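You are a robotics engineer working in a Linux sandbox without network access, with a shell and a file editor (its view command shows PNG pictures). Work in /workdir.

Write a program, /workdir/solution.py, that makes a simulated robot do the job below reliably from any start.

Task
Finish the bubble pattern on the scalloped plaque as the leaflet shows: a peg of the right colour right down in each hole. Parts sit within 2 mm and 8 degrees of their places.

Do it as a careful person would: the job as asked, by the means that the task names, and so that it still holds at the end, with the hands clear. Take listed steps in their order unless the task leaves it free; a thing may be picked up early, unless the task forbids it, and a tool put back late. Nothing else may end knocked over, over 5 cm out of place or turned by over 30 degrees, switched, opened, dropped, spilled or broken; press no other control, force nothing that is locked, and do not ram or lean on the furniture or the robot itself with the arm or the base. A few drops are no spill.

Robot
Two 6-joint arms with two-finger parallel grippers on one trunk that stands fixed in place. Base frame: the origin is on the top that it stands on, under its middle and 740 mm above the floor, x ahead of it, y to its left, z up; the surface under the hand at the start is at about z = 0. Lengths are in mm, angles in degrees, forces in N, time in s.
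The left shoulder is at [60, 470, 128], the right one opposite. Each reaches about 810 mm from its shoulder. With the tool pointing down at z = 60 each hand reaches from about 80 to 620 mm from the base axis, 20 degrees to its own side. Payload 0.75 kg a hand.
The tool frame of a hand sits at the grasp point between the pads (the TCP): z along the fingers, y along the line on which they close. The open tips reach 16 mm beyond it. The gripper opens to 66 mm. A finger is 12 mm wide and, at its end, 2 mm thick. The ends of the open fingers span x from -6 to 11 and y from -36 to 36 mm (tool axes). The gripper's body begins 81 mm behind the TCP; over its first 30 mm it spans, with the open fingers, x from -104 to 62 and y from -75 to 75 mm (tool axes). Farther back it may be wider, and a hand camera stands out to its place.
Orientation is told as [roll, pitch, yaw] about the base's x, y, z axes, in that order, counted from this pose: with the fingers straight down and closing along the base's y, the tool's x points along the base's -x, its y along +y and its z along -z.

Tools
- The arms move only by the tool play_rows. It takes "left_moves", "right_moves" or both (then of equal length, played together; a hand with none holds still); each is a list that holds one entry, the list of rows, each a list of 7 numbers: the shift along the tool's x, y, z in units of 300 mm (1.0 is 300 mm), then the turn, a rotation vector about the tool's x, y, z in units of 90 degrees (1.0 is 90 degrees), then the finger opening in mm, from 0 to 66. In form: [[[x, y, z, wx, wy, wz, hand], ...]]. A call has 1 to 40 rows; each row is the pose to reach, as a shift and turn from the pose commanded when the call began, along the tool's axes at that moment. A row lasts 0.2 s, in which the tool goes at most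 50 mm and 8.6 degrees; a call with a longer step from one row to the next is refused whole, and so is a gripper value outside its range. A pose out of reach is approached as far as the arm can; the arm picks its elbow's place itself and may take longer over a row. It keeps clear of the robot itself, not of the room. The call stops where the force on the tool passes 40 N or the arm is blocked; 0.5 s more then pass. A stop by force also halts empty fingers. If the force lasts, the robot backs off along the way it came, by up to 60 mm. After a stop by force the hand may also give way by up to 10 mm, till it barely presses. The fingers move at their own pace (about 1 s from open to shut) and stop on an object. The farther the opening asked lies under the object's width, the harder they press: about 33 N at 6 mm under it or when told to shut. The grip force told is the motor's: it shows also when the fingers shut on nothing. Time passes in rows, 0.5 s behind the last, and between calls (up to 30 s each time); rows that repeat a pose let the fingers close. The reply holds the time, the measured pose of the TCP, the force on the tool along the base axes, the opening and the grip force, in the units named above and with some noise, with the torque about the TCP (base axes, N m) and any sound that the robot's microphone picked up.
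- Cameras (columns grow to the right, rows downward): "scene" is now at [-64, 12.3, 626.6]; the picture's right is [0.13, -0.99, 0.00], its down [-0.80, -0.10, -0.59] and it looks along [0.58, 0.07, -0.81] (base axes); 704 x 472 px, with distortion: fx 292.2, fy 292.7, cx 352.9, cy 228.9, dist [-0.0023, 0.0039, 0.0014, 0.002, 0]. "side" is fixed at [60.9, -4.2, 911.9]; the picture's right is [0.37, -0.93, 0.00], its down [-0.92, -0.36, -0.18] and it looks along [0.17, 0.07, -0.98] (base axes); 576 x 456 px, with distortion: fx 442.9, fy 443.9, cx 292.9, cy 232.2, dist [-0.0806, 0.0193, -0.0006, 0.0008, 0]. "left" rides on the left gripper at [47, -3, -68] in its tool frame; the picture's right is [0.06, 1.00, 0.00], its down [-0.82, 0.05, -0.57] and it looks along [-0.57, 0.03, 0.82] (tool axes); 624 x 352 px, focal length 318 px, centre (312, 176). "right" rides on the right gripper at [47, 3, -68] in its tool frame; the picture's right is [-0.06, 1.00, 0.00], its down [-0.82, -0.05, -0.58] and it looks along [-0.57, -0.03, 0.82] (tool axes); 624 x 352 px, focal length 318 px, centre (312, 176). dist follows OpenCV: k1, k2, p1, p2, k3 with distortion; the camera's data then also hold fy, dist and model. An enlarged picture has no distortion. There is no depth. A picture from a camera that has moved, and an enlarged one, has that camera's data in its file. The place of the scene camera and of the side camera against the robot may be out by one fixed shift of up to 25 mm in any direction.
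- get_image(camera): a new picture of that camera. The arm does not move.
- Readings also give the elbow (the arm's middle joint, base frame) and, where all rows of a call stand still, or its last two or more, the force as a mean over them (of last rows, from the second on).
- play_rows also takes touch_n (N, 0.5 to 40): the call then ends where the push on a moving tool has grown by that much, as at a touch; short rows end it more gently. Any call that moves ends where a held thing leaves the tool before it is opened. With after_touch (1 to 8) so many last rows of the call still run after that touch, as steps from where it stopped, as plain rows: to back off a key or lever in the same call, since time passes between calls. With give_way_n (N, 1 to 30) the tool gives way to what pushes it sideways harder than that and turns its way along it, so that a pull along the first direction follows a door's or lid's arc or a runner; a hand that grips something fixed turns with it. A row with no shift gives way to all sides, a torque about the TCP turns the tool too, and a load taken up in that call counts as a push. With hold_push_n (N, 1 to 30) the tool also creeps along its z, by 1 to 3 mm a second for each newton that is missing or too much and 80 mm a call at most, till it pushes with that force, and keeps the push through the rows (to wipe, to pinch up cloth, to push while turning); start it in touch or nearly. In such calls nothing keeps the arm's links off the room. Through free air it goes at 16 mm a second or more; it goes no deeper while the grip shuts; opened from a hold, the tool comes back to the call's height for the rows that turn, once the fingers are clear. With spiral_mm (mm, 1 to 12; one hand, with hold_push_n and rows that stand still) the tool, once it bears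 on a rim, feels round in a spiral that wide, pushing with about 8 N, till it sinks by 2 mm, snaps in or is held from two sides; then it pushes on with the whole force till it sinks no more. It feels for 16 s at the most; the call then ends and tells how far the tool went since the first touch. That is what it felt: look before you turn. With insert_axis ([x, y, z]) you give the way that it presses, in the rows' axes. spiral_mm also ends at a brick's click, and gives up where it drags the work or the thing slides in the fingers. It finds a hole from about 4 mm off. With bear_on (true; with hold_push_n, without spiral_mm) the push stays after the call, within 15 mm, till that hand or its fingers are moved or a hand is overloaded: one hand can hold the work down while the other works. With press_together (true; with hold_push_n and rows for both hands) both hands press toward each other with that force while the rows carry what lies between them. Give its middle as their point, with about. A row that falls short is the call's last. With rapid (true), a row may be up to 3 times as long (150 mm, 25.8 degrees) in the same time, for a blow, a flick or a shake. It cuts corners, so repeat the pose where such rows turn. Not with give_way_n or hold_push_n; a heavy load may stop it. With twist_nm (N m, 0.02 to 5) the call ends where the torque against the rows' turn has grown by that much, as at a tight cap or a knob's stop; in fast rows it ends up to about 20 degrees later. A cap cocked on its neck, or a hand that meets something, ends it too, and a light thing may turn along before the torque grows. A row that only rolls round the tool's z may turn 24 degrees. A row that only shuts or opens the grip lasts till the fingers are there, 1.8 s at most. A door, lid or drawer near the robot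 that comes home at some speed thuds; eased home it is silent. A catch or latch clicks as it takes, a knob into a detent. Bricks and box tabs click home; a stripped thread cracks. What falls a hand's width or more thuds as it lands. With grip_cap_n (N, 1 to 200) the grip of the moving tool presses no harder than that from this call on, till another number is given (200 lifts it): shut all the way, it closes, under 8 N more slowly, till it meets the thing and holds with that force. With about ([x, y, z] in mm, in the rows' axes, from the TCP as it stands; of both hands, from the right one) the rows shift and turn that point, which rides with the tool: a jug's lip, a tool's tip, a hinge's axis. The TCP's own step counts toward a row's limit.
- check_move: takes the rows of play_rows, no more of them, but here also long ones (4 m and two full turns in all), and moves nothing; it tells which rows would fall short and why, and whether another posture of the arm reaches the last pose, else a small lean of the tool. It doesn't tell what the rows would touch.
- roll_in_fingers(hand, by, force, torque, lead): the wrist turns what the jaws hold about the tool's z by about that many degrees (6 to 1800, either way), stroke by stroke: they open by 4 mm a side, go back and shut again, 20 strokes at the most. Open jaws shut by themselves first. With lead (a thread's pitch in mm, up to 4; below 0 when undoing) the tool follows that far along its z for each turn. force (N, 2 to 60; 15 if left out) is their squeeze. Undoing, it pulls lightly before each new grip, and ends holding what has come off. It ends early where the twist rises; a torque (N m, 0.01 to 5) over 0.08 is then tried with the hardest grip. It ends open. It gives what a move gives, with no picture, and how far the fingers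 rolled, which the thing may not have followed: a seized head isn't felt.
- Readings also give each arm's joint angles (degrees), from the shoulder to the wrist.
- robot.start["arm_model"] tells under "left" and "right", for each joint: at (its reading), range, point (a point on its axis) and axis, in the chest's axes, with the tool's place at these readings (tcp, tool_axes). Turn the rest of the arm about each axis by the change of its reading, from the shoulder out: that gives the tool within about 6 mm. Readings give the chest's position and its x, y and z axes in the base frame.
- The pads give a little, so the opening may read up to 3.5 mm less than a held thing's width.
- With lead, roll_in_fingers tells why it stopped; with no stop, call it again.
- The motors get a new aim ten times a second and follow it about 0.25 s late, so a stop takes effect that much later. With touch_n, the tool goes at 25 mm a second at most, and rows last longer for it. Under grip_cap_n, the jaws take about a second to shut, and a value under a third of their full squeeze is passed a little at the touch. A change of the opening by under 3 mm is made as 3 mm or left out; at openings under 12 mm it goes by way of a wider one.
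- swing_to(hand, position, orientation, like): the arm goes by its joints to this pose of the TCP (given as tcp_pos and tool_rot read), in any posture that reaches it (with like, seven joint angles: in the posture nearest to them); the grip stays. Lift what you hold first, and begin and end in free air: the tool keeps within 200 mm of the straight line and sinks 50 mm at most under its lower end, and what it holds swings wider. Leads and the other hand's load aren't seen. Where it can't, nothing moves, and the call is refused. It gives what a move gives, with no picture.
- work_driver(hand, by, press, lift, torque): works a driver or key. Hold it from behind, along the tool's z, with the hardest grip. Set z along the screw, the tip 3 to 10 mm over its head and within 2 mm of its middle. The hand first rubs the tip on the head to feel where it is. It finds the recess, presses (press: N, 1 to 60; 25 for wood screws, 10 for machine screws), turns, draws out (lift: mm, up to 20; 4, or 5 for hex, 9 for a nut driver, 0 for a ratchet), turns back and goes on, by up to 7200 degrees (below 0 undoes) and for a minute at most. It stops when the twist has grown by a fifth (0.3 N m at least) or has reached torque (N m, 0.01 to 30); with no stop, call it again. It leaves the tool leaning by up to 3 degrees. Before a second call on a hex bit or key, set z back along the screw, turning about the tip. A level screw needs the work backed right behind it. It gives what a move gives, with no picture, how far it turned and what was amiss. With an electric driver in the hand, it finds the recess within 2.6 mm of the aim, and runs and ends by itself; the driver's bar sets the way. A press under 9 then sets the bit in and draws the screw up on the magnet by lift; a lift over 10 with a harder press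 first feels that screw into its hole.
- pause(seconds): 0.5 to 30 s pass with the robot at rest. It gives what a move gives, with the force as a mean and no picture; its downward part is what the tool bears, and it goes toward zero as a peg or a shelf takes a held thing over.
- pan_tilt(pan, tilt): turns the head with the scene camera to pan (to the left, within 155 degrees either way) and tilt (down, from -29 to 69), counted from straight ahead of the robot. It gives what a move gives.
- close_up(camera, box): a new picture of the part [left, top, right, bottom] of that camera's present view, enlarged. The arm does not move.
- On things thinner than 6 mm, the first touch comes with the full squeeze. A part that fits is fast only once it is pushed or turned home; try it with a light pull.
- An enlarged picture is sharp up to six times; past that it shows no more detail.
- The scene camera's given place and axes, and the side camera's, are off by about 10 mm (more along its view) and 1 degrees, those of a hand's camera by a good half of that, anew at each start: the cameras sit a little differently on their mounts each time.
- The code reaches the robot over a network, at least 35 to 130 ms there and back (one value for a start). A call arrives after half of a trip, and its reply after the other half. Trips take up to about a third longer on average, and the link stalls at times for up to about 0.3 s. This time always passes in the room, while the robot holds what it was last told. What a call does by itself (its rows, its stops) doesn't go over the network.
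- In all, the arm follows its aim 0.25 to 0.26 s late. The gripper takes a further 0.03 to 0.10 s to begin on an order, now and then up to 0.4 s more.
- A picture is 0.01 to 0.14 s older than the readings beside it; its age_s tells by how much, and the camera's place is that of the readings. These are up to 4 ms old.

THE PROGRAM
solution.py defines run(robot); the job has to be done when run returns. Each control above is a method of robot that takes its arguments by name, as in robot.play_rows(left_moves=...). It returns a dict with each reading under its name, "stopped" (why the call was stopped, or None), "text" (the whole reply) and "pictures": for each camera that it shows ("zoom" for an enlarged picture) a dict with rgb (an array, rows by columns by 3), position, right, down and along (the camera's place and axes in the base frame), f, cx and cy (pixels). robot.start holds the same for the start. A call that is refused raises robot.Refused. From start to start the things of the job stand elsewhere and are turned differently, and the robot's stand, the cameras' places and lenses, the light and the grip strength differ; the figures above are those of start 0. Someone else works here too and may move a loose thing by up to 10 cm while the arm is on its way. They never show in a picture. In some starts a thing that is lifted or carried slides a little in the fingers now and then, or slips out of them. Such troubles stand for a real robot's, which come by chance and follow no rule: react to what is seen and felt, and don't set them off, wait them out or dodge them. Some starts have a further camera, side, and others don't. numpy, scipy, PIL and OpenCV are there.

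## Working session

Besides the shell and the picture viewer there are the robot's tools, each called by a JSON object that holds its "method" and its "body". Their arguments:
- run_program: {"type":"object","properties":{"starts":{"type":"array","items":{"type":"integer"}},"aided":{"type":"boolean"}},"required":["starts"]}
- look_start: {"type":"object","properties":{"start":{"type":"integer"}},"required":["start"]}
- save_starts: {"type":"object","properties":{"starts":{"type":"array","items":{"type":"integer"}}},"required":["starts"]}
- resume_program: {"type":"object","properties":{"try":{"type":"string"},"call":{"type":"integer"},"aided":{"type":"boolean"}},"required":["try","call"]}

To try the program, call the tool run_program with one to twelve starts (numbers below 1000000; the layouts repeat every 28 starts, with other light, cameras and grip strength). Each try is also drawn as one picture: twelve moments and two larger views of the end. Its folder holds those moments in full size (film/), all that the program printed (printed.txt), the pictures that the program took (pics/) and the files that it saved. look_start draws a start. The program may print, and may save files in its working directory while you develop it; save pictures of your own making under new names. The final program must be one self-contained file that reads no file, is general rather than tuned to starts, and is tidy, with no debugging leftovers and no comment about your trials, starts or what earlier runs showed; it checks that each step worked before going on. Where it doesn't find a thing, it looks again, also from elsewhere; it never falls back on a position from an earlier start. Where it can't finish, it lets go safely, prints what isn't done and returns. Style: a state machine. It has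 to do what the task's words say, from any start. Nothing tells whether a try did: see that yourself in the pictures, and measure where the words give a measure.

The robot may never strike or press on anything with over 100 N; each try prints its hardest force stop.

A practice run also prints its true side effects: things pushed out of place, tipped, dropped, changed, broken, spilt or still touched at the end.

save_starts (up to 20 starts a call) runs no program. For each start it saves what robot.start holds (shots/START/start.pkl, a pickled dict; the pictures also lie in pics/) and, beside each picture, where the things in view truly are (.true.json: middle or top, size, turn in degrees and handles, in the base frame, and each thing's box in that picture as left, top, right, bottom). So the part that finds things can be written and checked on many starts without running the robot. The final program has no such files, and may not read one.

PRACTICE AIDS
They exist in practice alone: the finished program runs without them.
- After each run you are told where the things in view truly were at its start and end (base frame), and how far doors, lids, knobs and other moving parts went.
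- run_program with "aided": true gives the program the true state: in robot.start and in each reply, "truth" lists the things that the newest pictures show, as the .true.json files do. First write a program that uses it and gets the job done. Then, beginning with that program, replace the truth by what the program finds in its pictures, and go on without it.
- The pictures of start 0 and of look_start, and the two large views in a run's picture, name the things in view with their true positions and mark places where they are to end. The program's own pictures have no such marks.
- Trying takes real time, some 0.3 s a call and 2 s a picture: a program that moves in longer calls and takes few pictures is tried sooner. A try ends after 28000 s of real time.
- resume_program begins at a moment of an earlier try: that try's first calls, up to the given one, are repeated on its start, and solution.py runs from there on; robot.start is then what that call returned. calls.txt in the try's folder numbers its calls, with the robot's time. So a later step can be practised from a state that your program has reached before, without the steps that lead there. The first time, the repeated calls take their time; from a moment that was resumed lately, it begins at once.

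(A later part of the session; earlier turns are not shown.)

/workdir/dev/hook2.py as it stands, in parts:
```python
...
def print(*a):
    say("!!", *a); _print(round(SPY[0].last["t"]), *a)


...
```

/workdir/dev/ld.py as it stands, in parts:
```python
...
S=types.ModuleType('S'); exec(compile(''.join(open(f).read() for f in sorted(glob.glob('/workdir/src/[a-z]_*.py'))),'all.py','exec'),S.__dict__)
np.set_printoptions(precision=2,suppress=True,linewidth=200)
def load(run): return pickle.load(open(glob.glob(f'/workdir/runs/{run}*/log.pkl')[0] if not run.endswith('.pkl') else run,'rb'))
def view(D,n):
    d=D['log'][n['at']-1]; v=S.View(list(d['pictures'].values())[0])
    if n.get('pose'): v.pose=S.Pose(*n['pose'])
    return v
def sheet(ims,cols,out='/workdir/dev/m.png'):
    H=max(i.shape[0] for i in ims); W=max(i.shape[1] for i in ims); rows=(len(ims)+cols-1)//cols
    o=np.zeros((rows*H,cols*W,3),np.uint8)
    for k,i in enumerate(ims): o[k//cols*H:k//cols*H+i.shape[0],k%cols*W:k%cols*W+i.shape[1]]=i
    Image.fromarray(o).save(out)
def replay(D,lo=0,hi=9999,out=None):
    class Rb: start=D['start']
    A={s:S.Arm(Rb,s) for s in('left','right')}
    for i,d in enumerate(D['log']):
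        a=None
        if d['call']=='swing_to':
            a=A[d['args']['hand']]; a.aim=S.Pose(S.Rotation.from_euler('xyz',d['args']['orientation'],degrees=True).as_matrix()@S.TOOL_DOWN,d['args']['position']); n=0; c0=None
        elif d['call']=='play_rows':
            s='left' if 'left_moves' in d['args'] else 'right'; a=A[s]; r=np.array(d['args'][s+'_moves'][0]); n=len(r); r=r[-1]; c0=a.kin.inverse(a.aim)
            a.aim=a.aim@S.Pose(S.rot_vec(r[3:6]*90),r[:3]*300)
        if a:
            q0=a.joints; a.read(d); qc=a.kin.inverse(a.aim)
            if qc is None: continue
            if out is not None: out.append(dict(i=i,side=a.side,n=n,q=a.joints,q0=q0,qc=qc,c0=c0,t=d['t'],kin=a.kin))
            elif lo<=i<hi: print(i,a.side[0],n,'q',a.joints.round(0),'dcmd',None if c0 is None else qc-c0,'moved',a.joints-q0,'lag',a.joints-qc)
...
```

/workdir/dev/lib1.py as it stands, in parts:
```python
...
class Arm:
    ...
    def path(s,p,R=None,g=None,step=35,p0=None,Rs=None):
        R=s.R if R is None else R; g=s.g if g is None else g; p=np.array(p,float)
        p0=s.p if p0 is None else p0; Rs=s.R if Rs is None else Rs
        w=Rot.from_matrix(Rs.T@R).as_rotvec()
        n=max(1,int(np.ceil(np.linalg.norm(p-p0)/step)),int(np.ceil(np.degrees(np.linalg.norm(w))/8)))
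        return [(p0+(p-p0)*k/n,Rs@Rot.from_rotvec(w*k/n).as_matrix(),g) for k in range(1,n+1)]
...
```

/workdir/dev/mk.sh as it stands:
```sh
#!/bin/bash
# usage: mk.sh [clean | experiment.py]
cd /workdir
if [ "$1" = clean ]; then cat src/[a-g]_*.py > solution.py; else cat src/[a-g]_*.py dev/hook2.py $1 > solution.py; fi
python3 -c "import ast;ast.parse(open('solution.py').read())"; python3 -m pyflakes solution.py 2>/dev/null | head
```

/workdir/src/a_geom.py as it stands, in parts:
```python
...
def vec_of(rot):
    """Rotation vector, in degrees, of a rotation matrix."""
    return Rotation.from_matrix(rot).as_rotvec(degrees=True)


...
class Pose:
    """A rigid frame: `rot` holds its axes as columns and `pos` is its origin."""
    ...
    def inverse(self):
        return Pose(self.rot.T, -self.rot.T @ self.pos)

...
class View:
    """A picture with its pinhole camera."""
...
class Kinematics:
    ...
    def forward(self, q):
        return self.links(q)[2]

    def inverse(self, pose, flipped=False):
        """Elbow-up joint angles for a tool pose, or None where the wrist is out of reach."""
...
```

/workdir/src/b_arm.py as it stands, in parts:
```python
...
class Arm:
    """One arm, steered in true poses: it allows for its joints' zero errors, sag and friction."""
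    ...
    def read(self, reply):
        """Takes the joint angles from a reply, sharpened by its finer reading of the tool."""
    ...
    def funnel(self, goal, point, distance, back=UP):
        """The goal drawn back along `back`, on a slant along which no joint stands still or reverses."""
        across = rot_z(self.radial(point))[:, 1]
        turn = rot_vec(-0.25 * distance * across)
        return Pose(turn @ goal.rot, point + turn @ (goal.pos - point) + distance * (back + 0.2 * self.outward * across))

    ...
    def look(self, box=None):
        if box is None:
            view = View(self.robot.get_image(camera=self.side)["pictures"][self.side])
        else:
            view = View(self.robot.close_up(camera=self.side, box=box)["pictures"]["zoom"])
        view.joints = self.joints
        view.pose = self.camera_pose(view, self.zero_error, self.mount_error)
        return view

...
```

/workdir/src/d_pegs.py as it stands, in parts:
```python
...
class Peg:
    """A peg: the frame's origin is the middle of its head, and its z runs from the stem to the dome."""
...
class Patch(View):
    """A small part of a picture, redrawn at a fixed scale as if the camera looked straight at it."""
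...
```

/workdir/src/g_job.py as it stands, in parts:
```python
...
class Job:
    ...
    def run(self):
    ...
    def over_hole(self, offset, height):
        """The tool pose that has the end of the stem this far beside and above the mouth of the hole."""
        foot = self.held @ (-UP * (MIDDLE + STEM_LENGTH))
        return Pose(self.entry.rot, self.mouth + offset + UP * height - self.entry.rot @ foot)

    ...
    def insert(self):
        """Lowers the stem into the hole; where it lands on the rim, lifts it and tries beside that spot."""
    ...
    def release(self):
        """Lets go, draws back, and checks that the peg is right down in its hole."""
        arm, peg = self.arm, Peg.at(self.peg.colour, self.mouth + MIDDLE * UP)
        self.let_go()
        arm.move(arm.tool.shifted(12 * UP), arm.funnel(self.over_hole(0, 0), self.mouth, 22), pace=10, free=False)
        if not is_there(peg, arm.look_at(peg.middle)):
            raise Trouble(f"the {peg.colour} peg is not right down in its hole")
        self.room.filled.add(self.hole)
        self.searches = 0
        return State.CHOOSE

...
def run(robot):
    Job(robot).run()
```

```bash
cd /workdir; python3 - <<'E'
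s=open('/workdir/src/g_job.py').read()
s=s.replace("arm.funnel(self.over_hole(0, 0), self.mouth, 22), pace=10","arm.funnel(self.entry, self.mouth, 22), pace=10")
open('/workdir/src/g_job.py','w').write(s)
E
cut -c1-260 runs/018_start5/trace.txt; dev/mk.sh
```

```text
START call 0 t 0 left
FIND_PLAQUE call 2 t 4 left
   plaque 0 40 spots (35, 13, array([230.2,  31. ,  15.4]), 0.4)
CALIBRATE call 5 t 5 left
   calib [8, 8] rms 0.27 [213.   20.8  15. ] [ 2.2  0.6 -0.1 -4.2 -0.6 -1.1][  0.6   0.2   0.3  -2.6  -0.6 -11.7] [ 1.1  0.1 -0.1 -1.5 -0.3  0.1][-0.3 -0.1 -0.1  3.5  0.5 -3.3]
SURVEY call 40 t 92 left
   plaque 18 61 spots (61, 23, array([213. ,  20.8,  15. ]), 0.0)
   filled [] loose [('gr', 183, -180, 23), ('bl', 201, -295, 13), ('bl', 212, 212, 23), ('bl', 162, 297, 23), ('gr', 175, 234, 23), ('re', 199, 273, 23), ('ye', 138, 257, 23), ('ye', 268, -225, 23), ('re', 225, -225, 23), ('re', 268, -179, 23), ('gr', 314, -18
CHOOSE call 48 t 92 left
MEASURE call 48 t 92 left blue [212.4 212.1  23. ]
   identify 19 2 True [216.7 212.4  22.7] tilt 0@128 [true [218.0, 211.0, 20.0] tilt 0]
   grasp head lean 0 [ 57.   2. 127.   4.  51.  -7.]
PICK call 52 t 109 left
   locate 20 shift [-1.  -0.5  0. ] clear 0.87 
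     move 54 z 31.9 miss [0.2 0.1 1.3] F [-1.8  5.7  0.7] w 32.9
     move 55 z 19.7 miss [ 0.9 -0.4  1. ] F [-3.   5.8 -0.1] w 32.9
     move 57 z 33.8 miss [ 0.6 -0.9  0.3] F [ 0.6  0.2 -5. ] w 19.4
AIM call 58 t 120 left held [ 3.9  0.  14. ] [ -0.1  -0.  -57.3] hole None
   plaque 21 26 spots (19, 6, array([212.3,  20.1,  14.8]), 0.5)
   locate 22 shift [-0.7  0.6  0. ] clear 0.81 [true [285.0, 59.0, 49.0] tilt 5]
INSERT call 61 t 124 left held [ 4.1 -0.9 13.9] [ -0.1  -0.  -57.3] hole 2
     move 61 z 36.3 miss [-1.  -0.6 -0.2] F [-4.8  8.  -0.3] w 19.4
     move 62 z 29.7 miss [-0.1 -0.7  0.5] F [-4.6  8.1  0.2] w 19.4
     move 63 z 23.7 miss [ 0.1 -0.2 -0.5] F [ 0.8 -0.2  3.3] w 19.4
     move 64 z 20.2 miss [-0.1 -0.   0.1] F [ 0.2 -1.5  4. ] w 19.4
     move 65 z 16.9 miss [ 0.3 -0.1  0.4] F [-1.5 -0.1  6.3] w 19.4
RELEASE call 66 t 130 left held [ 4.1 -0.9 13.9] [ -0.1  -0.  -57.3] hole 2
!! Traceback (most recent call last):
  File "solution.py", line 1708, in run
    globals().get("drive", Job.run)(job)
    ~~~~~~~~~~~~~~~~~~~~~~~~~~~~~~~^^^^^
  File "solution.py", line 1157, in run
    state = getattr(self, state.name.lower())()
  File "solution.py", line 1695, in g
    out = f(self)
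  File "solution.py", line 1501, in release
    arm.move(arm.tool.shifted(12 * UP), arm.funnel(self.over_hole(0, 0), self.mouth, 22), pace=10, free=False)
                                                   ~~~~~~~~~~~~~~^^^^^^
  File "solution.py", line 1469, in over_hole
    foot = self.held @ (-UP * (MIDDLE + STEM_LENGTH))
           ~~~~~~~~~~^~~~~~~~~~~~~~~~~~~~~~~~~~~~~~~~
ValueError: matmul: Input operand 0 does not have enough dimensions (has 0, gufunc core with signature (n?,k),(k,m?)->(n?,m?) requires 1)
```

{"method": "run_program", "body": {"starts": [5], "aided": true}}

```text
start 5: the program ran to its end; ended at 704 s after 384 calls; force stops 0; side effects: none; picture: runs/019_start5/film.png
truly, at the start (base frame, mm): scalloped plaque middle [218.0, 19.0, 9.0], turned -82.0 degrees; blue bubble peg middle [166.0, 296.0, 20.0], turned -121.0 degrees; blue bubble peg middle [205.0, -295.0, 12.0], turned -174.0 degrees; blue bubble peg middle [218.0, 211.0, 20.0], turned -121.0 degrees; red bubble peg middle [204.0, 273.0, 19.0], turned -121.0 degrees; red bubble peg middle [276.0, -181.0, 19.0], turned -90.0 degrees; red bubble peg middle [256.0, 188.0, 19.0], turned -121.0 degrees; red bubble peg middle [231.0, -227.0, 19.0], turned -90.0 degrees; green bubble peg middle [181.0, 234.0, 20.0], turned -121.0 degrees; green bubble peg middle [188.0, -181.0, 20.0], turned -90.0 degrees; green bubble peg middle [320.0, -181.0, 20.0], turned -90.0 degrees; pink bubble peg middle [280.0, 228.0, 21.0], turned -121.0 degrees; pink bubble peg middle [232.0, -181.0, 21.0], turned -90.0 degrees; pink bubble peg middle [242.0, 250.0, 21.0], turned -121.0 degrees; plaque leaflet middle [471.0, 0.0, 133.0], turned -92.0 degrees; yellow bubble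 peg middle [275.0, -227.0, 20.0], turned -90.0 degrees
truly, at the end (base frame, mm): scalloped plaque middle [218.0, 19.0, 9.0], turned -82.0 degrees; blue bubble peg middle [266.0, 20.0, 17.0], turned -117.0 degrees; blue bubble peg middle [284.0, -14.0, 17.0], turned -108.0 degrees; blue bubble peg middle [283.0, 53.0, 17.0], turned -176.0 degrees; red bubble peg middle [251.0, 73.0, 16.0], turned -119.0 degrees; red bubble peg middle [231.0, 1.0, 16.0], turned -65.0 degrees; red bubble peg middle [232.0, 39.0, 16.0], turned -140.0 degrees; red bubble peg middle [250.0, -33.0, 16.0], turned -92.0 degrees; green bubble peg middle [206.0, 71.0, 17.0], turned -125.0 degrees; green bubble peg middle [206.0, -32.0, 17.0], turned -91.0 degrees; green bubble peg middle [194.0, 19.0, 17.0], turned -68.0 degrees; pink bubble peg middle [155.0, 16.0, 18.0], turned -146.0 degrees; pink bubble peg middle [164.0, -30.0, 18.0], turned -72.0 degrees; pink bubble peg middle [162.0, 64.0, 18.0], turned -152.0 degrees; yellow bubble peg middle [275.0, -226.0, 20.0], turned -90.0 degrees; drop holder middle [212.0, 242.0, 9.0], turned -121.0 degrees
700 Done: every hole has its peg.
pecks 14 inspect 1 cpu 34 pics 121
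```

View /workdir/runs/019_start5/film.png

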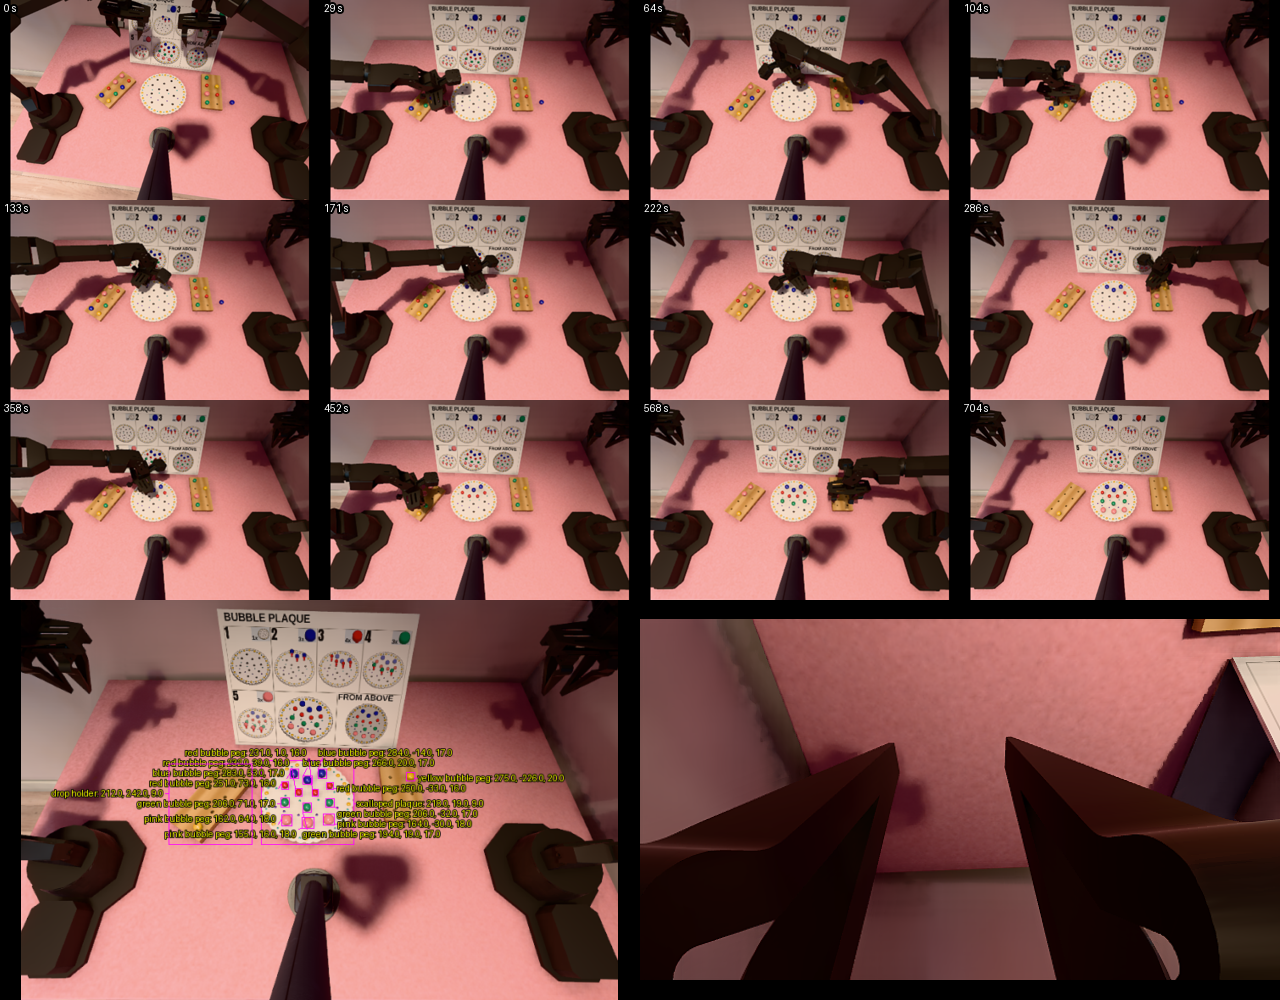

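```bash
cd /workdir; grep -v "^CHOOSE\|^RELEASE\|^PICK" runs/019_start5/trace.txt | sed -n 20,150p | cut -c1-150
```

```text
     move 61 z 36.0 miss [-1.5  1.2 -0.8] F [-4.8  9.9  0.3] w 19.4
     move 62 z 29.4 miss [-0.   0.  -0.6] F [-5.5  9.7 -1.1] w 19.4
     move 63 z 23.4 miss [0.2 0.4 4.1] F [0.4 2.6 8.9] w 19.4
   locate 23 shift [-0.2 -0.7  0. ] clear 0.73 [true [283.0, 53.0, 27.0] tilt 1]
     move 65 z 32.4 miss [-0.2  0.5  0.6] F [ 0.5  0.  -6.2] w 19.4
     move 66 z 36.6 miss [ 1.   1.1 -0.3] F [  6.  -10.7  -1.3] w 19.4
     move 67 z 30.0 miss [ 0.4  0.3 -0.3] F [-5.6  9.8 -0.8] w 19.4
     move 68 z 23.9 miss [-0.2 -0.1 -0.6] F [-0.2 -1.1  4.1] w 19.4
     move 69 z 20.4 miss [ 0.1 -0.  -0.7] F [-2.8  7.2  2.9] w 19.4
     move 70 z 17.1 miss [0.1 0.1 1.7] F [ 3.4 -4.  11.2] w 19.4
   locate 24 shift [-0.1 -0.4  0. ] clear 0.70 [true [283.0, 53.0, 17.0] tilt 0]
MEASURE call 74 t 141 left blue [161.9 295.4  23. ]
   identify 25 2 True [166.3 297.7  23.3] tilt 0@177 [true [166.0, 296.0, 20.0] tilt 0]
   grasp head lean 0 [ 56. -16. 146.   4.  50.  -4.]
   locate 26 shift [-0.5 -0.7 -0. ] clear 0.86 
     move 80 z 32.5 miss [ 1.3 -1.1  0.4] F [-1.6  5.6 -0.2] w 32.9
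     move 81 z 20.3 miss [ 1.5 -0.1  0.1] F [-3.3  5.9 -0.3] w 32.9
     move 83 z 33.9 miss [ 0.8 -0.1  0.7] F [-0.4  0.7 -7. ] w 19.4
AIM call 84 t 164 left held [ 4.5  0.  13.1] [ -0.1  -0.  -57.3] hole 2
   plaque 27 17 spots (12, 6, array([212.8,  19.8,  14.8]), 0.6)
   locate 28 shift [0.1 0.3 0. ] clear 0.82 [true [269.0, 23.0, 50.0] tilt 6]
INSERT call 87 t 169 left held [ 4.8  0.2 13.1] [ -0.1  -0.  -57.3] hole 1
     move 87 z 35.5 miss [-0.1  1.  -0.9] F [-4.4 10.8  0.1] w 19.4
     move 88 z 28.9 miss [-0.8  0.6 -0.5] F [-5.2 10.2 -1.1] w 19.4
     move 89 z 22.9 miss [-0.4  0.3 -0.4] F [-0.3  0.9  2.7] w 19.4
     move 90 z 19.4 miss [-0.5  0.1  0.2] F [ 0.6 -0.6  3.8] w 19.4
     move 91 z 16.1 miss [-0.5  0.1  1.3] F [ 0.5 -1.1  5.7] w 19.4
   locate 29 shift [0.6 0.4 0. ] clear 0.73 [true [266.0, 20.0, 17.0] tilt 0]
MEASURE call 96 t 187 right blue [ 200.9 -294.9   13. ]
   orient 30 55:tilt 11@-60 z15 53:tilt 15@156 z15 51:tilt 14@146 z15
   identify 31 2 True [ 204.8 -294.2   15. ] tilt 0@-111 [true [205.0, -295.0, 12.0] tilt 0]
   grasp head lean 12 [ 50.  -1. 134.   1.  59.  -3.]
   locate 32 shift [-0.4  0.3 -0. ] clear 0.81 
     move 102 z 24.2 miss [ 0.6 -0.6  1.5] F [-2.9 -5.9  0.2] w 32.9
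     move 103 z 12.0 miss [ 0.7 -0.3  0.9] F [-3.1 -5.8  0.4] w 32.9
     move 105 z 25.8 miss [0.1 0.8 1.5] F [ 0.1 -1.9 -6.5] w 19.4
AIM call 106 t 212 right held [ 3.6  0.  14.6] [ 11.6   0.  -56.1] hole 1
   plaque 33 19 spots (14, 6, array([213.4,  20.8,  14.9]), 0.1)
   locate 34 shift [-0.5 -0.8 -0. ] clear 0.68 [true [285.0, -18.0, 47.0] tilt 6]
INSERT call 109 t 217 right held [ 4.   0.9 14.6] [ 11.6   0.  -56.1] hole 0
     move 109 z 36.8 miss [-0.1 -0.1 -0.8] F [ -5.  -13.1  -1.1] w 19.4
     move 110 z 30.3 miss [-0.6 -0.5 -0.3] F [ -5.7 -13.3  -1.9] w 19.4
     move 111 z 24.2 miss [-0.6 -0.1 -0.8] F [-0.1 -0.6  2.7] w 19.4
     move 112 z 20.7 miss [-0.7  0.  -0.9] F [0.6 0.4 3. ] w 19.4
     move 113 z 17.4 miss [-0.   0.   1.1] F [-2.5 -8.8  2.7] w 19.4
   locate 35 shift [-0.4  0.3  0. ] clear 0.81 [true [284.0, -14.0, 17.0] tilt 0]
MEASURE call 117 t 228 right red [ 224.8 -224.7   23. ]
   identify 36 2 True [ 229.7 -226.4   23.1] tilt 0@167 [true [231.0, -227.0, 19.0] tilt 0]
   grasp head lean 0 [ 54.   2. 128.   2.  51.  -7.]
   locate 37 shift [-0.3  0.6 -0. ] clear 0.78 
     move 123 z 32.3 miss [-1.  -0.3 -0.2] F [-3.  -7.1 -0.1] w 28.1
     move 124 z 20.1 miss [ 0.2 -0.3 -0.3] F [-3.2 -6.6 -0.4] w 28.1
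     move 126 z 33.1 miss [-0.6  0.1  0.1] F [ 0.7 -1.7 -4.9] w 14.8
AIM call 127 t 251 right held [ 3.2  0.  12.7] [  0.1  -0.  -57.3] hole 0
   plaque 38 14 spots (14, 10, array([213.8,  20.8,  15.3]), 0.2)
   locate 39 shift [-0.4  0.   0. ] clear 0.76 [true [253.0, -36.0, 48.0] tilt 6]
INSERT call 130 t 255 right held [ 3.3  0.3 12.7] [  0.1  -0.  -57.3] hole 3
     move 130 z 36.0 miss [-0.7  0.3 -1. ] F [ -3.6 -10.1  -0.7] w 14.8
     move 131 z 29.4 miss [-0.5  0.   0.3] F [ -3.7 -10.5   0. ] w 14.8
     move 132 z 23.4 miss [-0.6  0.7  1.8] F [-2.3 -6.   6.3] w 14.8
     move 133 z 19.9 miss [-0.5 -0.3 -0.1] F [-0.3  2.6  4.4] w 14.8
     move 134 z 16.6 miss [-0.3  0.   0.1] F [1.  0.1 5.1] w 14.8
   locate 40 shift [-0.2  0.2  0. ] clear 0.85 [true [250.0, -33.0, 16.0] tilt 0]
MEASURE call 138 t 266 right red [ 268. -180.   23.]
   identify 41 2 True [ 273.5 -180.5   23.1] tilt 0@-176 [true [276.0, -181.0, 19.0] tilt 0]
   grasp head lean 0 [ 52.  12. 114.   2.  55.   4.]
   locate 42 shift [-0.4  1.5  0. ] clear 0.84 
     move 144 z 32.3 miss [0.6 0.5 0.6] F [-3.9 -5.9 -0.4] w 28.1
     move 145 z 20.1 miss [0.8 0.2 1. ] F [-3.5 -6.2 -0.5] w 28.1
     move 147 z 34.3 miss [1.4 0.9 0.4] F [ 0.8 -0.6 -5.5] w 14.8
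AIM call 148 t 288 right held [ 3.8  0.  14. ] [  0.    0.2 -57.3] hole 3
   plaque 43 16 spots (15, 6, array([212.9,  20.9,  15. ]), 0.4)
   locate 44 shift [-0.7 -0.4  0. ] clear 0.79 [true [235.0, -2.0, 50.0] tilt 6]
INSERT call 151 t 292 right held [ 4.3  0.5 14. ] [  0.    0.2 -57.3] hole 4
     move 151 z 36.9 miss [ 0.4  0.2 -0.5] F [ -3.4 -11.3   0. ] w 14.8
     move 152 z 30.3 miss [-1.   0.7 -1. ] F [ -4.3 -11.   -0.8] w 14.8
     move 153 z 24.3 miss [-0.4  0.4  1.1] F [0.6 1.1 3.3] w 14.8
     move 154 z 20.8 miss [-0.2  0.7  0.3] F [ 0.1 -0.4  3.1] w 14.8
     move 155 z 17.5 miss [-0.2  0.3  1. ] F [2.  0.6 2.5] w 14.8
   locate 45 shift [-0.1  0.2  0. ] clear 0.81 [true [231.0, 1.0, 16.0] tilt 0]
MEASURE call 160 t 310 left red [200.5 273.1  23. ]
   identify 46 2 True [203.9 274.5  23. ] tilt 0@154 [true [204.0, 273.0, 19.0] tilt 0]
   grasp head lean 0 [ 52.  -8. 139.   4.  49.  -1.]
   locate 47 shift [-0.4 -0.7  0. ] clear 0.78 
     move 166 z 32.2 miss [0.9 1.1 0.9] F [-3.2  7.1 -0.3] w 28.1
     move 167 z 20.0 miss [0.3 0.7 0.4] F [-3.5  5.8  0. ] w 28.1
     move 169 z 33.3 miss [ 0.  -0.4 -0.7] F [ 0.  -0.1 -6. ] w 14.8
AIM call 170 t 333 left held [ 3.3  0.  13.4] [  0.1  -0.  -57.3] hole 4
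   plaque 48 16 spots (16, 10, array([213.5,  19.6,  15.1]), 0.6)
   locate 49 shift [-0.1  0.9  0. ] clear 0.77 [true [254.0, 77.0, 49.0] tilt 6]
INSERT call 173 t 337 left held [ 4.1  0.4 13.3] [  0.1  -0.  -57.3] hole 6
     move 173 z 36.0 miss [-0.2  0.   0.5] F [-5.1  8.5 -0.9] w 14.8
     move 174 z 29.4 miss [-0.3  0.   0.5] F [-2.8  6.   0.8] w 14.8
     move 175 z 23.3 miss [-0.5 -0.5  1.9] F [-0.3  1.3  6.4] w 14.8
   locate 50 shift [-0.4  0.6  0. ] clear 0.77 [true [251.0, 73.0, 29.0] tilt 2]
     move 177 z 31.8 miss [ 0.5 -0.4  0.6] F [ 2.  -2.2 -5.2] w 14.8
     move 178 z 34.4 miss [ 0.6  0.1 -0.6] F [ 4.7 -9.7 -1.8] w 14.8
     move 179 z 27.8 miss [ 0.3  0.5 -0.1] F [-4.1  8.2 -0.4] w 14.8
     move 180 z 21.7 miss [ 1.1 -0.   4.3] F [ 0.5  0.3 11.9] w 14.6
     move 181 z 31.0 miss [ 1.  -0.3  1.1] F [-0.8  0.6 -4.9] w 14.6
     move 182 z 34.5 miss [ 0.5  0.4 -0.5] F [ 4.7 -9.9 -0.6] w 14.6
     move 183 z 27.8 miss [0.3 0.6 0.2] F [-3.7  9.1  1.1] w 14.6
     move 184 z 21.7 miss [0.8 0.6 5. ] F [-0.2  0.1 11.7] w 14.6
     move 185 z 31.8 miss [1.1 0.5 1.5] F [ 1.5 -3.6 -4.2] w 14.6
     move 186 z 34.4 miss [-1.   0.2 -1.5] F [  5.3 -10.6  -1.4] w 14.6
     move 187 z 27.8 miss [-0.1  0.1 -0.2] F [-4.5  9.4  0.3] w 14.6
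     move 188 z 21.7 miss [1.4 0.  2.8] F [-0.4  0.4  6. ] w 14.6
     move 189 z 30.3 miss [0.5 0.2 0.7] F [ 0.1 -0.5 -4.9] w 14.6
INSPECT call 190 t 358 left held [ 4.8  0.3 11.7] [  0.1  -0.  -57.3] hole 6
   orient 51 43:tilt 5@-79 z97 31:tilt 14@15 z96 29:tilt 37@28 z97
AIM call 196 t 382 left held [ 4.6  0.3 10.6] [ -4.5  -1.4 -57.1] hole 6
   plaque 52 16 spots (16, 11, array([213.3,  19.8,  15. ]), 0.6)
   locate 53 shift [-0.1  0.6  0. ] clear 0.75 [true [255.0, 77.0, 46.0] tilt 6]
INSERT call 199 t 385 left held [ 5.2  0.5 10.5] [ -4.5  -1.4 -57.1] hole 6
     move 199 z 33.6 miss [-0.  -0.9 -0.7] F [-4.1  9.  -0.4] w 14.6
     move 200 z 27.0 miss [-0.4 -0.2 -0.1] F [-4.2  7.7  0.3] w 14.6
     move 201 z 20.9 miss [-0.1 -0.   4.9] F [-1.4  5.6  8.1] w 14.6
   locate 54 shift [ 0.7 -0.7  0. ] clear 0.77 [true [252.0, 73.0, 26.0] tilt 1]
     move 203 z 30.8 miss [ 0.5 -0.1  0.5] F [ 0.5  0.2 -5.7] w 14.6
     move 204 z 35.0 miss [-0.5  0.2  0.4] F [ 4.5 -8.9 -1.9] w 14.6
     move 205 z 28.3 miss [-0.   1.1  0.2] F [-5.5  8.3 -0.2] w 14.6
     move 206 z 22.3 miss [-0.8 -0.  -0.4] F [-0.2  2.3  3.7] w 14.6
     move 207 z 18.8 miss [-0.3  0.1  0.6] F [ 0.3 -1.4  3.7] w 14.6
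     move 208 z 15.5 miss [-0.8  0.2  1.5] F [-1.6  1.7  6.4] w 14.6
   locate 55 shift [ 0. -0.  0.] clear 0.71 [true [251.0, 73.0, 16.0] tilt 0]
MEASURE call 212 t 400 left red [253.1 189.8  23. ]
   identify 56 2 True [254.7 188.9  22.3] tilt 0@109 [true [256.0, 188.0, 19.0] tilt 0]
   grasp head lean 0 [ 53.   8. 118.   4.  54.   0.]
   locate 57 shift [-0.5 -0.6  0. ] clear 0.84 
     move 218 z 31.5 miss [0.2 0.6 0.1] F [-4.   7.4 -0.6] w 28.1
     move 219 z 19.3 miss [ 0.2  0.  -0.5] F [-3.3  6.2  1. ] w 28.1
```

```bash
cd /workdir; python3 - <<'E'
s=open('dev/ld.py').read()
s=s.replace("def load(run): return pickle.load(open(glob.glob(f'/workdir/runs/{run}*/log.pkl')[0] if not run.endswith('.pkl') else run,'rb'))","""def load(run): return pickle.load(open(glob.glob(f'/workdir/runs/{run}*/log.pkl')[0] if not run.endswith('.pkl') else run,'rb'))
def pic(D,i,pose=None):
    p=dict(list(D['log'][i]['pictures'].values())[0])
    if 'png' in p: p['rgb']=cv2.imdecode(p['png'],cv2.IMREAD_COLOR)
    v=S.View(p)
    if pose is not None: v.pose=S.Pose(*pose)
    return v
def peg_of(p): return S.Peg(p[0],S.Pose(p[1],p[2]))
def patches_of(D,n): return [S.Patch(pic(D,i,pose),t) for i,pose,t in n['patches']]""")
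open('dev/ld.py','w').write(s)
E
cat > dev/c3.py <<'E'
import sys; sys.path.insert(0,'/workdir/dev')
from ld import *
D=load(sys.argv[1])
class Rb: start=D['start']
A={s:S.Arm(Rb,s) for s in('left','right')}; R={'left':[],'right':[]}
for i,d in enumerate(D['log']):
    if 't' in d:
        for a in A.values(): a.read(d)
    elif d['args'].get('camera') in A:
        a=A[d['args']['camera']]; v=pic(D,i)
        e=a.kin.forward(a.joints).inverse()@v.told@a.mount.inverse()
        if d['call']=='get_image': R[a.side].append(np.r_[e.pos,S.vec_of(e.rot)])
        last=(i,d['call'],e.pos,S.vec_of(e.rot))
        if 55<i<120: print(*last,list(d['pictures'].values())[0].get('age_s'))
for s,r in R.items(): print(s,np.mean(r,0),np.std(r,0))
p=list(D['log'][59]['pictures'].values())[0]; print({k:v for k,v in p.items() if k!='png'}); print(repr(np.array(p['right']).tolist()),np.array(p['position']).tolist())
E
python3 dev/c3.py 019
```

```text
59 get_image [ 1.53 -1.31 -0.22] [-0.03 -0.06 -0.01] 0.034
60 close_up [ 1.6  -1.46 -0.12] [-0.02 -0.05 -0.  ] 0.025
64 close_up [ 1.67 -1.31 -0.26] [ 0.   -0.03  0.04] 0.026
73 close_up [ 1.32 -1.3  -0.28] [-0.03 -0.06  0.07] 0.053
75 close_up [-0.01 -0.02  0.1 ] [-0.05  0.02 -0.03] 0.041
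77 close_up [ 1.66 -1.52  0.12] [-0.01 -0.05 -0.03] 0.026
79 close_up [ 1.06 -0.43 -0.13] [-0.   -0.04  0.06] 0.031
85 get_image [ 1.21 -0.42  0.06] [ 0.01 -0.04  0.01] 0.056
86 close_up [ 1.11 -0.47  0.16] [ 0.01 -0.05  0.01] 0.047
94 close_up [ 1.11 -0.37 -0.09] [ 0.01 -0.07 -0.03] 0.048
97 close_up [ 0.51  0.57 -0.02] [-0.14  0.03 -0.05] 0.035
99 close_up [-0.41  0.23 -0.  ] [-0.08  0.01  0.01] 0.041
101 close_up [0.5  0.17 0.03] [-0.03  0.05  0.  ] 0.025
107 get_image [0.44 0.82 0.07] [-0.1  -0.   -0.02] 0.024
108 close_up [0.39 0.93 0.17] [-0.11  0.01 -0.03] 0.042
116 close_up [ 0.43  1.08 -0.  ] [-0.13  0.04 -0.01] 0.034
118 close_up [0.01 0.83 0.09] [-0.09  0.    0.03] 0.051
left [ 1.19 -0.61 -0.1  -0.01 -0.03  0.01] [0.34 0.41 0.17 0.03 0.02 0.02]
right [ 0.46  0.47  0.04 -0.07  0.01  0.  ] [0.21 0.28 0.19 0.03 0.04 0.03]
{'position': array([300.8, 112.5, 133.8]), 'right': array([ 0.93, -0.37,  0.03]), 'down': array([-0.3 , -0.69,  0.66]), 'along': array([-0.22, -0.63, -0.75]), 'f': 317.7, 'cx': 312.0, 'cy': 176.0, 'age_s': 0.034}
[0.9294, -0.3676, 0.0334] [300.8, 112.5, 133.8]
```

```bash
cd /workdir; cat > dev/c4.py <<'E'
import sys; sys.path.insert(0,'/workdir/dev')
from ld import *
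D=load(sys.argv[1])
class Rb: start=D['start']
A={s:S.Arm(Rb,s) for s in('left','right')}; n=0
def tool(d,s): return S.Pose(S.Rotation.from_euler("xyz", d[s + "_tool_rot"], degrees=True).as_matrix() @ S.TOOL_DOWN, d[s+'_tcp_pos'])
for s in A: 
    print('start',s,(tool(D['start'],s).inverse()@A[s].lens.told).pos, A[s].mount.pos, D['start']['chest position'], D['start']['chest axes'])
for i,d in enumerate(D['log']):
    if 't' in d:
        last=d
        for a in A.values(): a.read(d)
    elif d['args'].get('camera') in A:
        a=A[d['args']['camera']]; v=pic(D,i); T=tool(last,a.side)
        if i<125 and (i>55 or i%4==0): print(i,a.side,'tcp-fk',T.pos-a.kin.forward(a.joints).pos,'cam in tcp',(T.inverse()@v.told).pos,a.joints.round())
E
python3 dev/c4.py 019
```

```text
start left [ 46.63  -1.61 -67.97] [ 46.67  -1.72 -67.98] [-0.0, 0.0, 128.0] [[1.0, 0.0004, 0.0], [-0.0004, 1.0, 0.0], [0.0, 0.0, 1.0]]
start right [ 47.13   2.34 -68.  ] [ 47.14   2.35 -68.  ] [-0.0, 0.0, 128.0] [[1.0, 0.0004, 0.0], [-0.0004, 1.0, 0.0], [0.0, 0.0, 1.0]]
8 left tcp-fk [-0.04 -0.    0.01] cam in tcp [ 47.11  -1.6  -68.2 ] [76. 18. 88.  0. 74. 63.]
12 left tcp-fk [-0.03  0.02 -0.04] cam in tcp [ 47.78  -2.22 -67.96] [ 69.  35.  61.   0. 106.   1.]
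16 left tcp-fk [-0.02  0.03  0.  ] cam in tcp [ 48.14  -3.09 -68.28] [ 61.   7. 108.   2.  54. -59.]
20 left tcp-fk [-0.01 -0.02 -0.01] cam in tcp [ 47.98  -2.19 -68.07] [69. 18. 95.  0. 67.  0.]
59 left tcp-fk [ 0.   -0.08 -0.03] cam in tcp [ 48.33  -3.01 -68.19] [ 60.  22.  90.   4.  63. -57.]
60 left tcp-fk [ 0.   -0.08 -0.03] cam in tcp [ 48.39  -3.14 -68.1 ] [ 60.  22.  90.   4.  63. -57.]
64 left tcp-fk [0.02 0.02 0.01] cam in tcp [ 48.31  -2.99 -68.22] [ 61.  28.  84.   4.  67. -56.]
73 left tcp-fk [ 0.01  0.04 -0.01] cam in tcp [ 47.98  -2.96 -68.25] [ 60.  22.  90.   4.  62. -57.]
75 left tcp-fk [-0.02 -0.01 -0.01] cam in tcp [ 46.54  -1.74 -67.96] [ 67. -26. 145.   4.  61.  65.]
77 left tcp-fk [-0.04 -0.06  0.01] cam in tcp [ 48.42  -3.25 -67.84] [ 48. -27. 146.   4.  62. -63.]
79 left tcp-fk [0.01 0.08 0.03] cam in tcp [ 47.73  -2.14 -68.03] [ 54. -25. 148.   5.  51.  -6.]
85 left tcp-fk [-0.06  0.05 -0.02] cam in tcp [ 47.77  -2.05 -67.96] [63. 27. 82.  4. 65.  7.]
86 left tcp-fk [-0.06  0.05 -0.02] cam in tcp [ 47.7   -2.1  -67.85] [63. 27. 82.  4. 65.  7.]
94 left tcp-fk [ 0.01 -0.03 -0.03] cam in tcp [ 47.83  -2.07 -68.08] [63. 27. 82.  4. 65.  7.]
97 right tcp-fk [-0.04  0.08  0.08] cam in tcp [ 47.74   2.71 -67.93] [ 42. -12. 135.  -0.  68. -63.]
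99 right tcp-fk [-0.06 -0.03  0.01] cam in tcp [ 46.65   2.46 -68.03] [ 57.  -3. 127.   4.  77.  61.]
101 right tcp-fk [-0.03  0.02 -0.06] cam in tcp [ 47.56   2.39 -68.08] [ 49.  -9. 136.   1.  59.  -4.]
107 right tcp-fk [-0.05 -0.06 -0.03] cam in tcp [ 47.51   2.88 -67.99] [ 67.  35.  69.  -8.  78. -49.]
108 right tcp-fk [-0.05 -0.06 -0.03] cam in tcp [ 47.45   2.98 -67.9 ] [ 67.  35.  69.  -8.  78. -49.]
116 right tcp-fk [-0.01 -0.01 -0.01] cam in tcp [ 47.5    3.24 -68.06] [ 67.  36.  69.  -8.  78. -49.]
118 right tcp-fk [-0.06 -0.04  0.06] cam in tcp [ 47.03   2.99 -67.93] [ 47.  -9. 129.   1.  60. -62.]
120 right tcp-fk [ 0.02 -0.05  0.03] cam in tcp [ 47.23   2.2  -67.99] [ 63.  -8. 129.   2.  60.  62.]
122 right tcp-fk [0.   0.01 0.04] cam in tcp [ 47.76   2.55 -68.03] [ 53.  -6. 130.   2.  49.  -9.]
```

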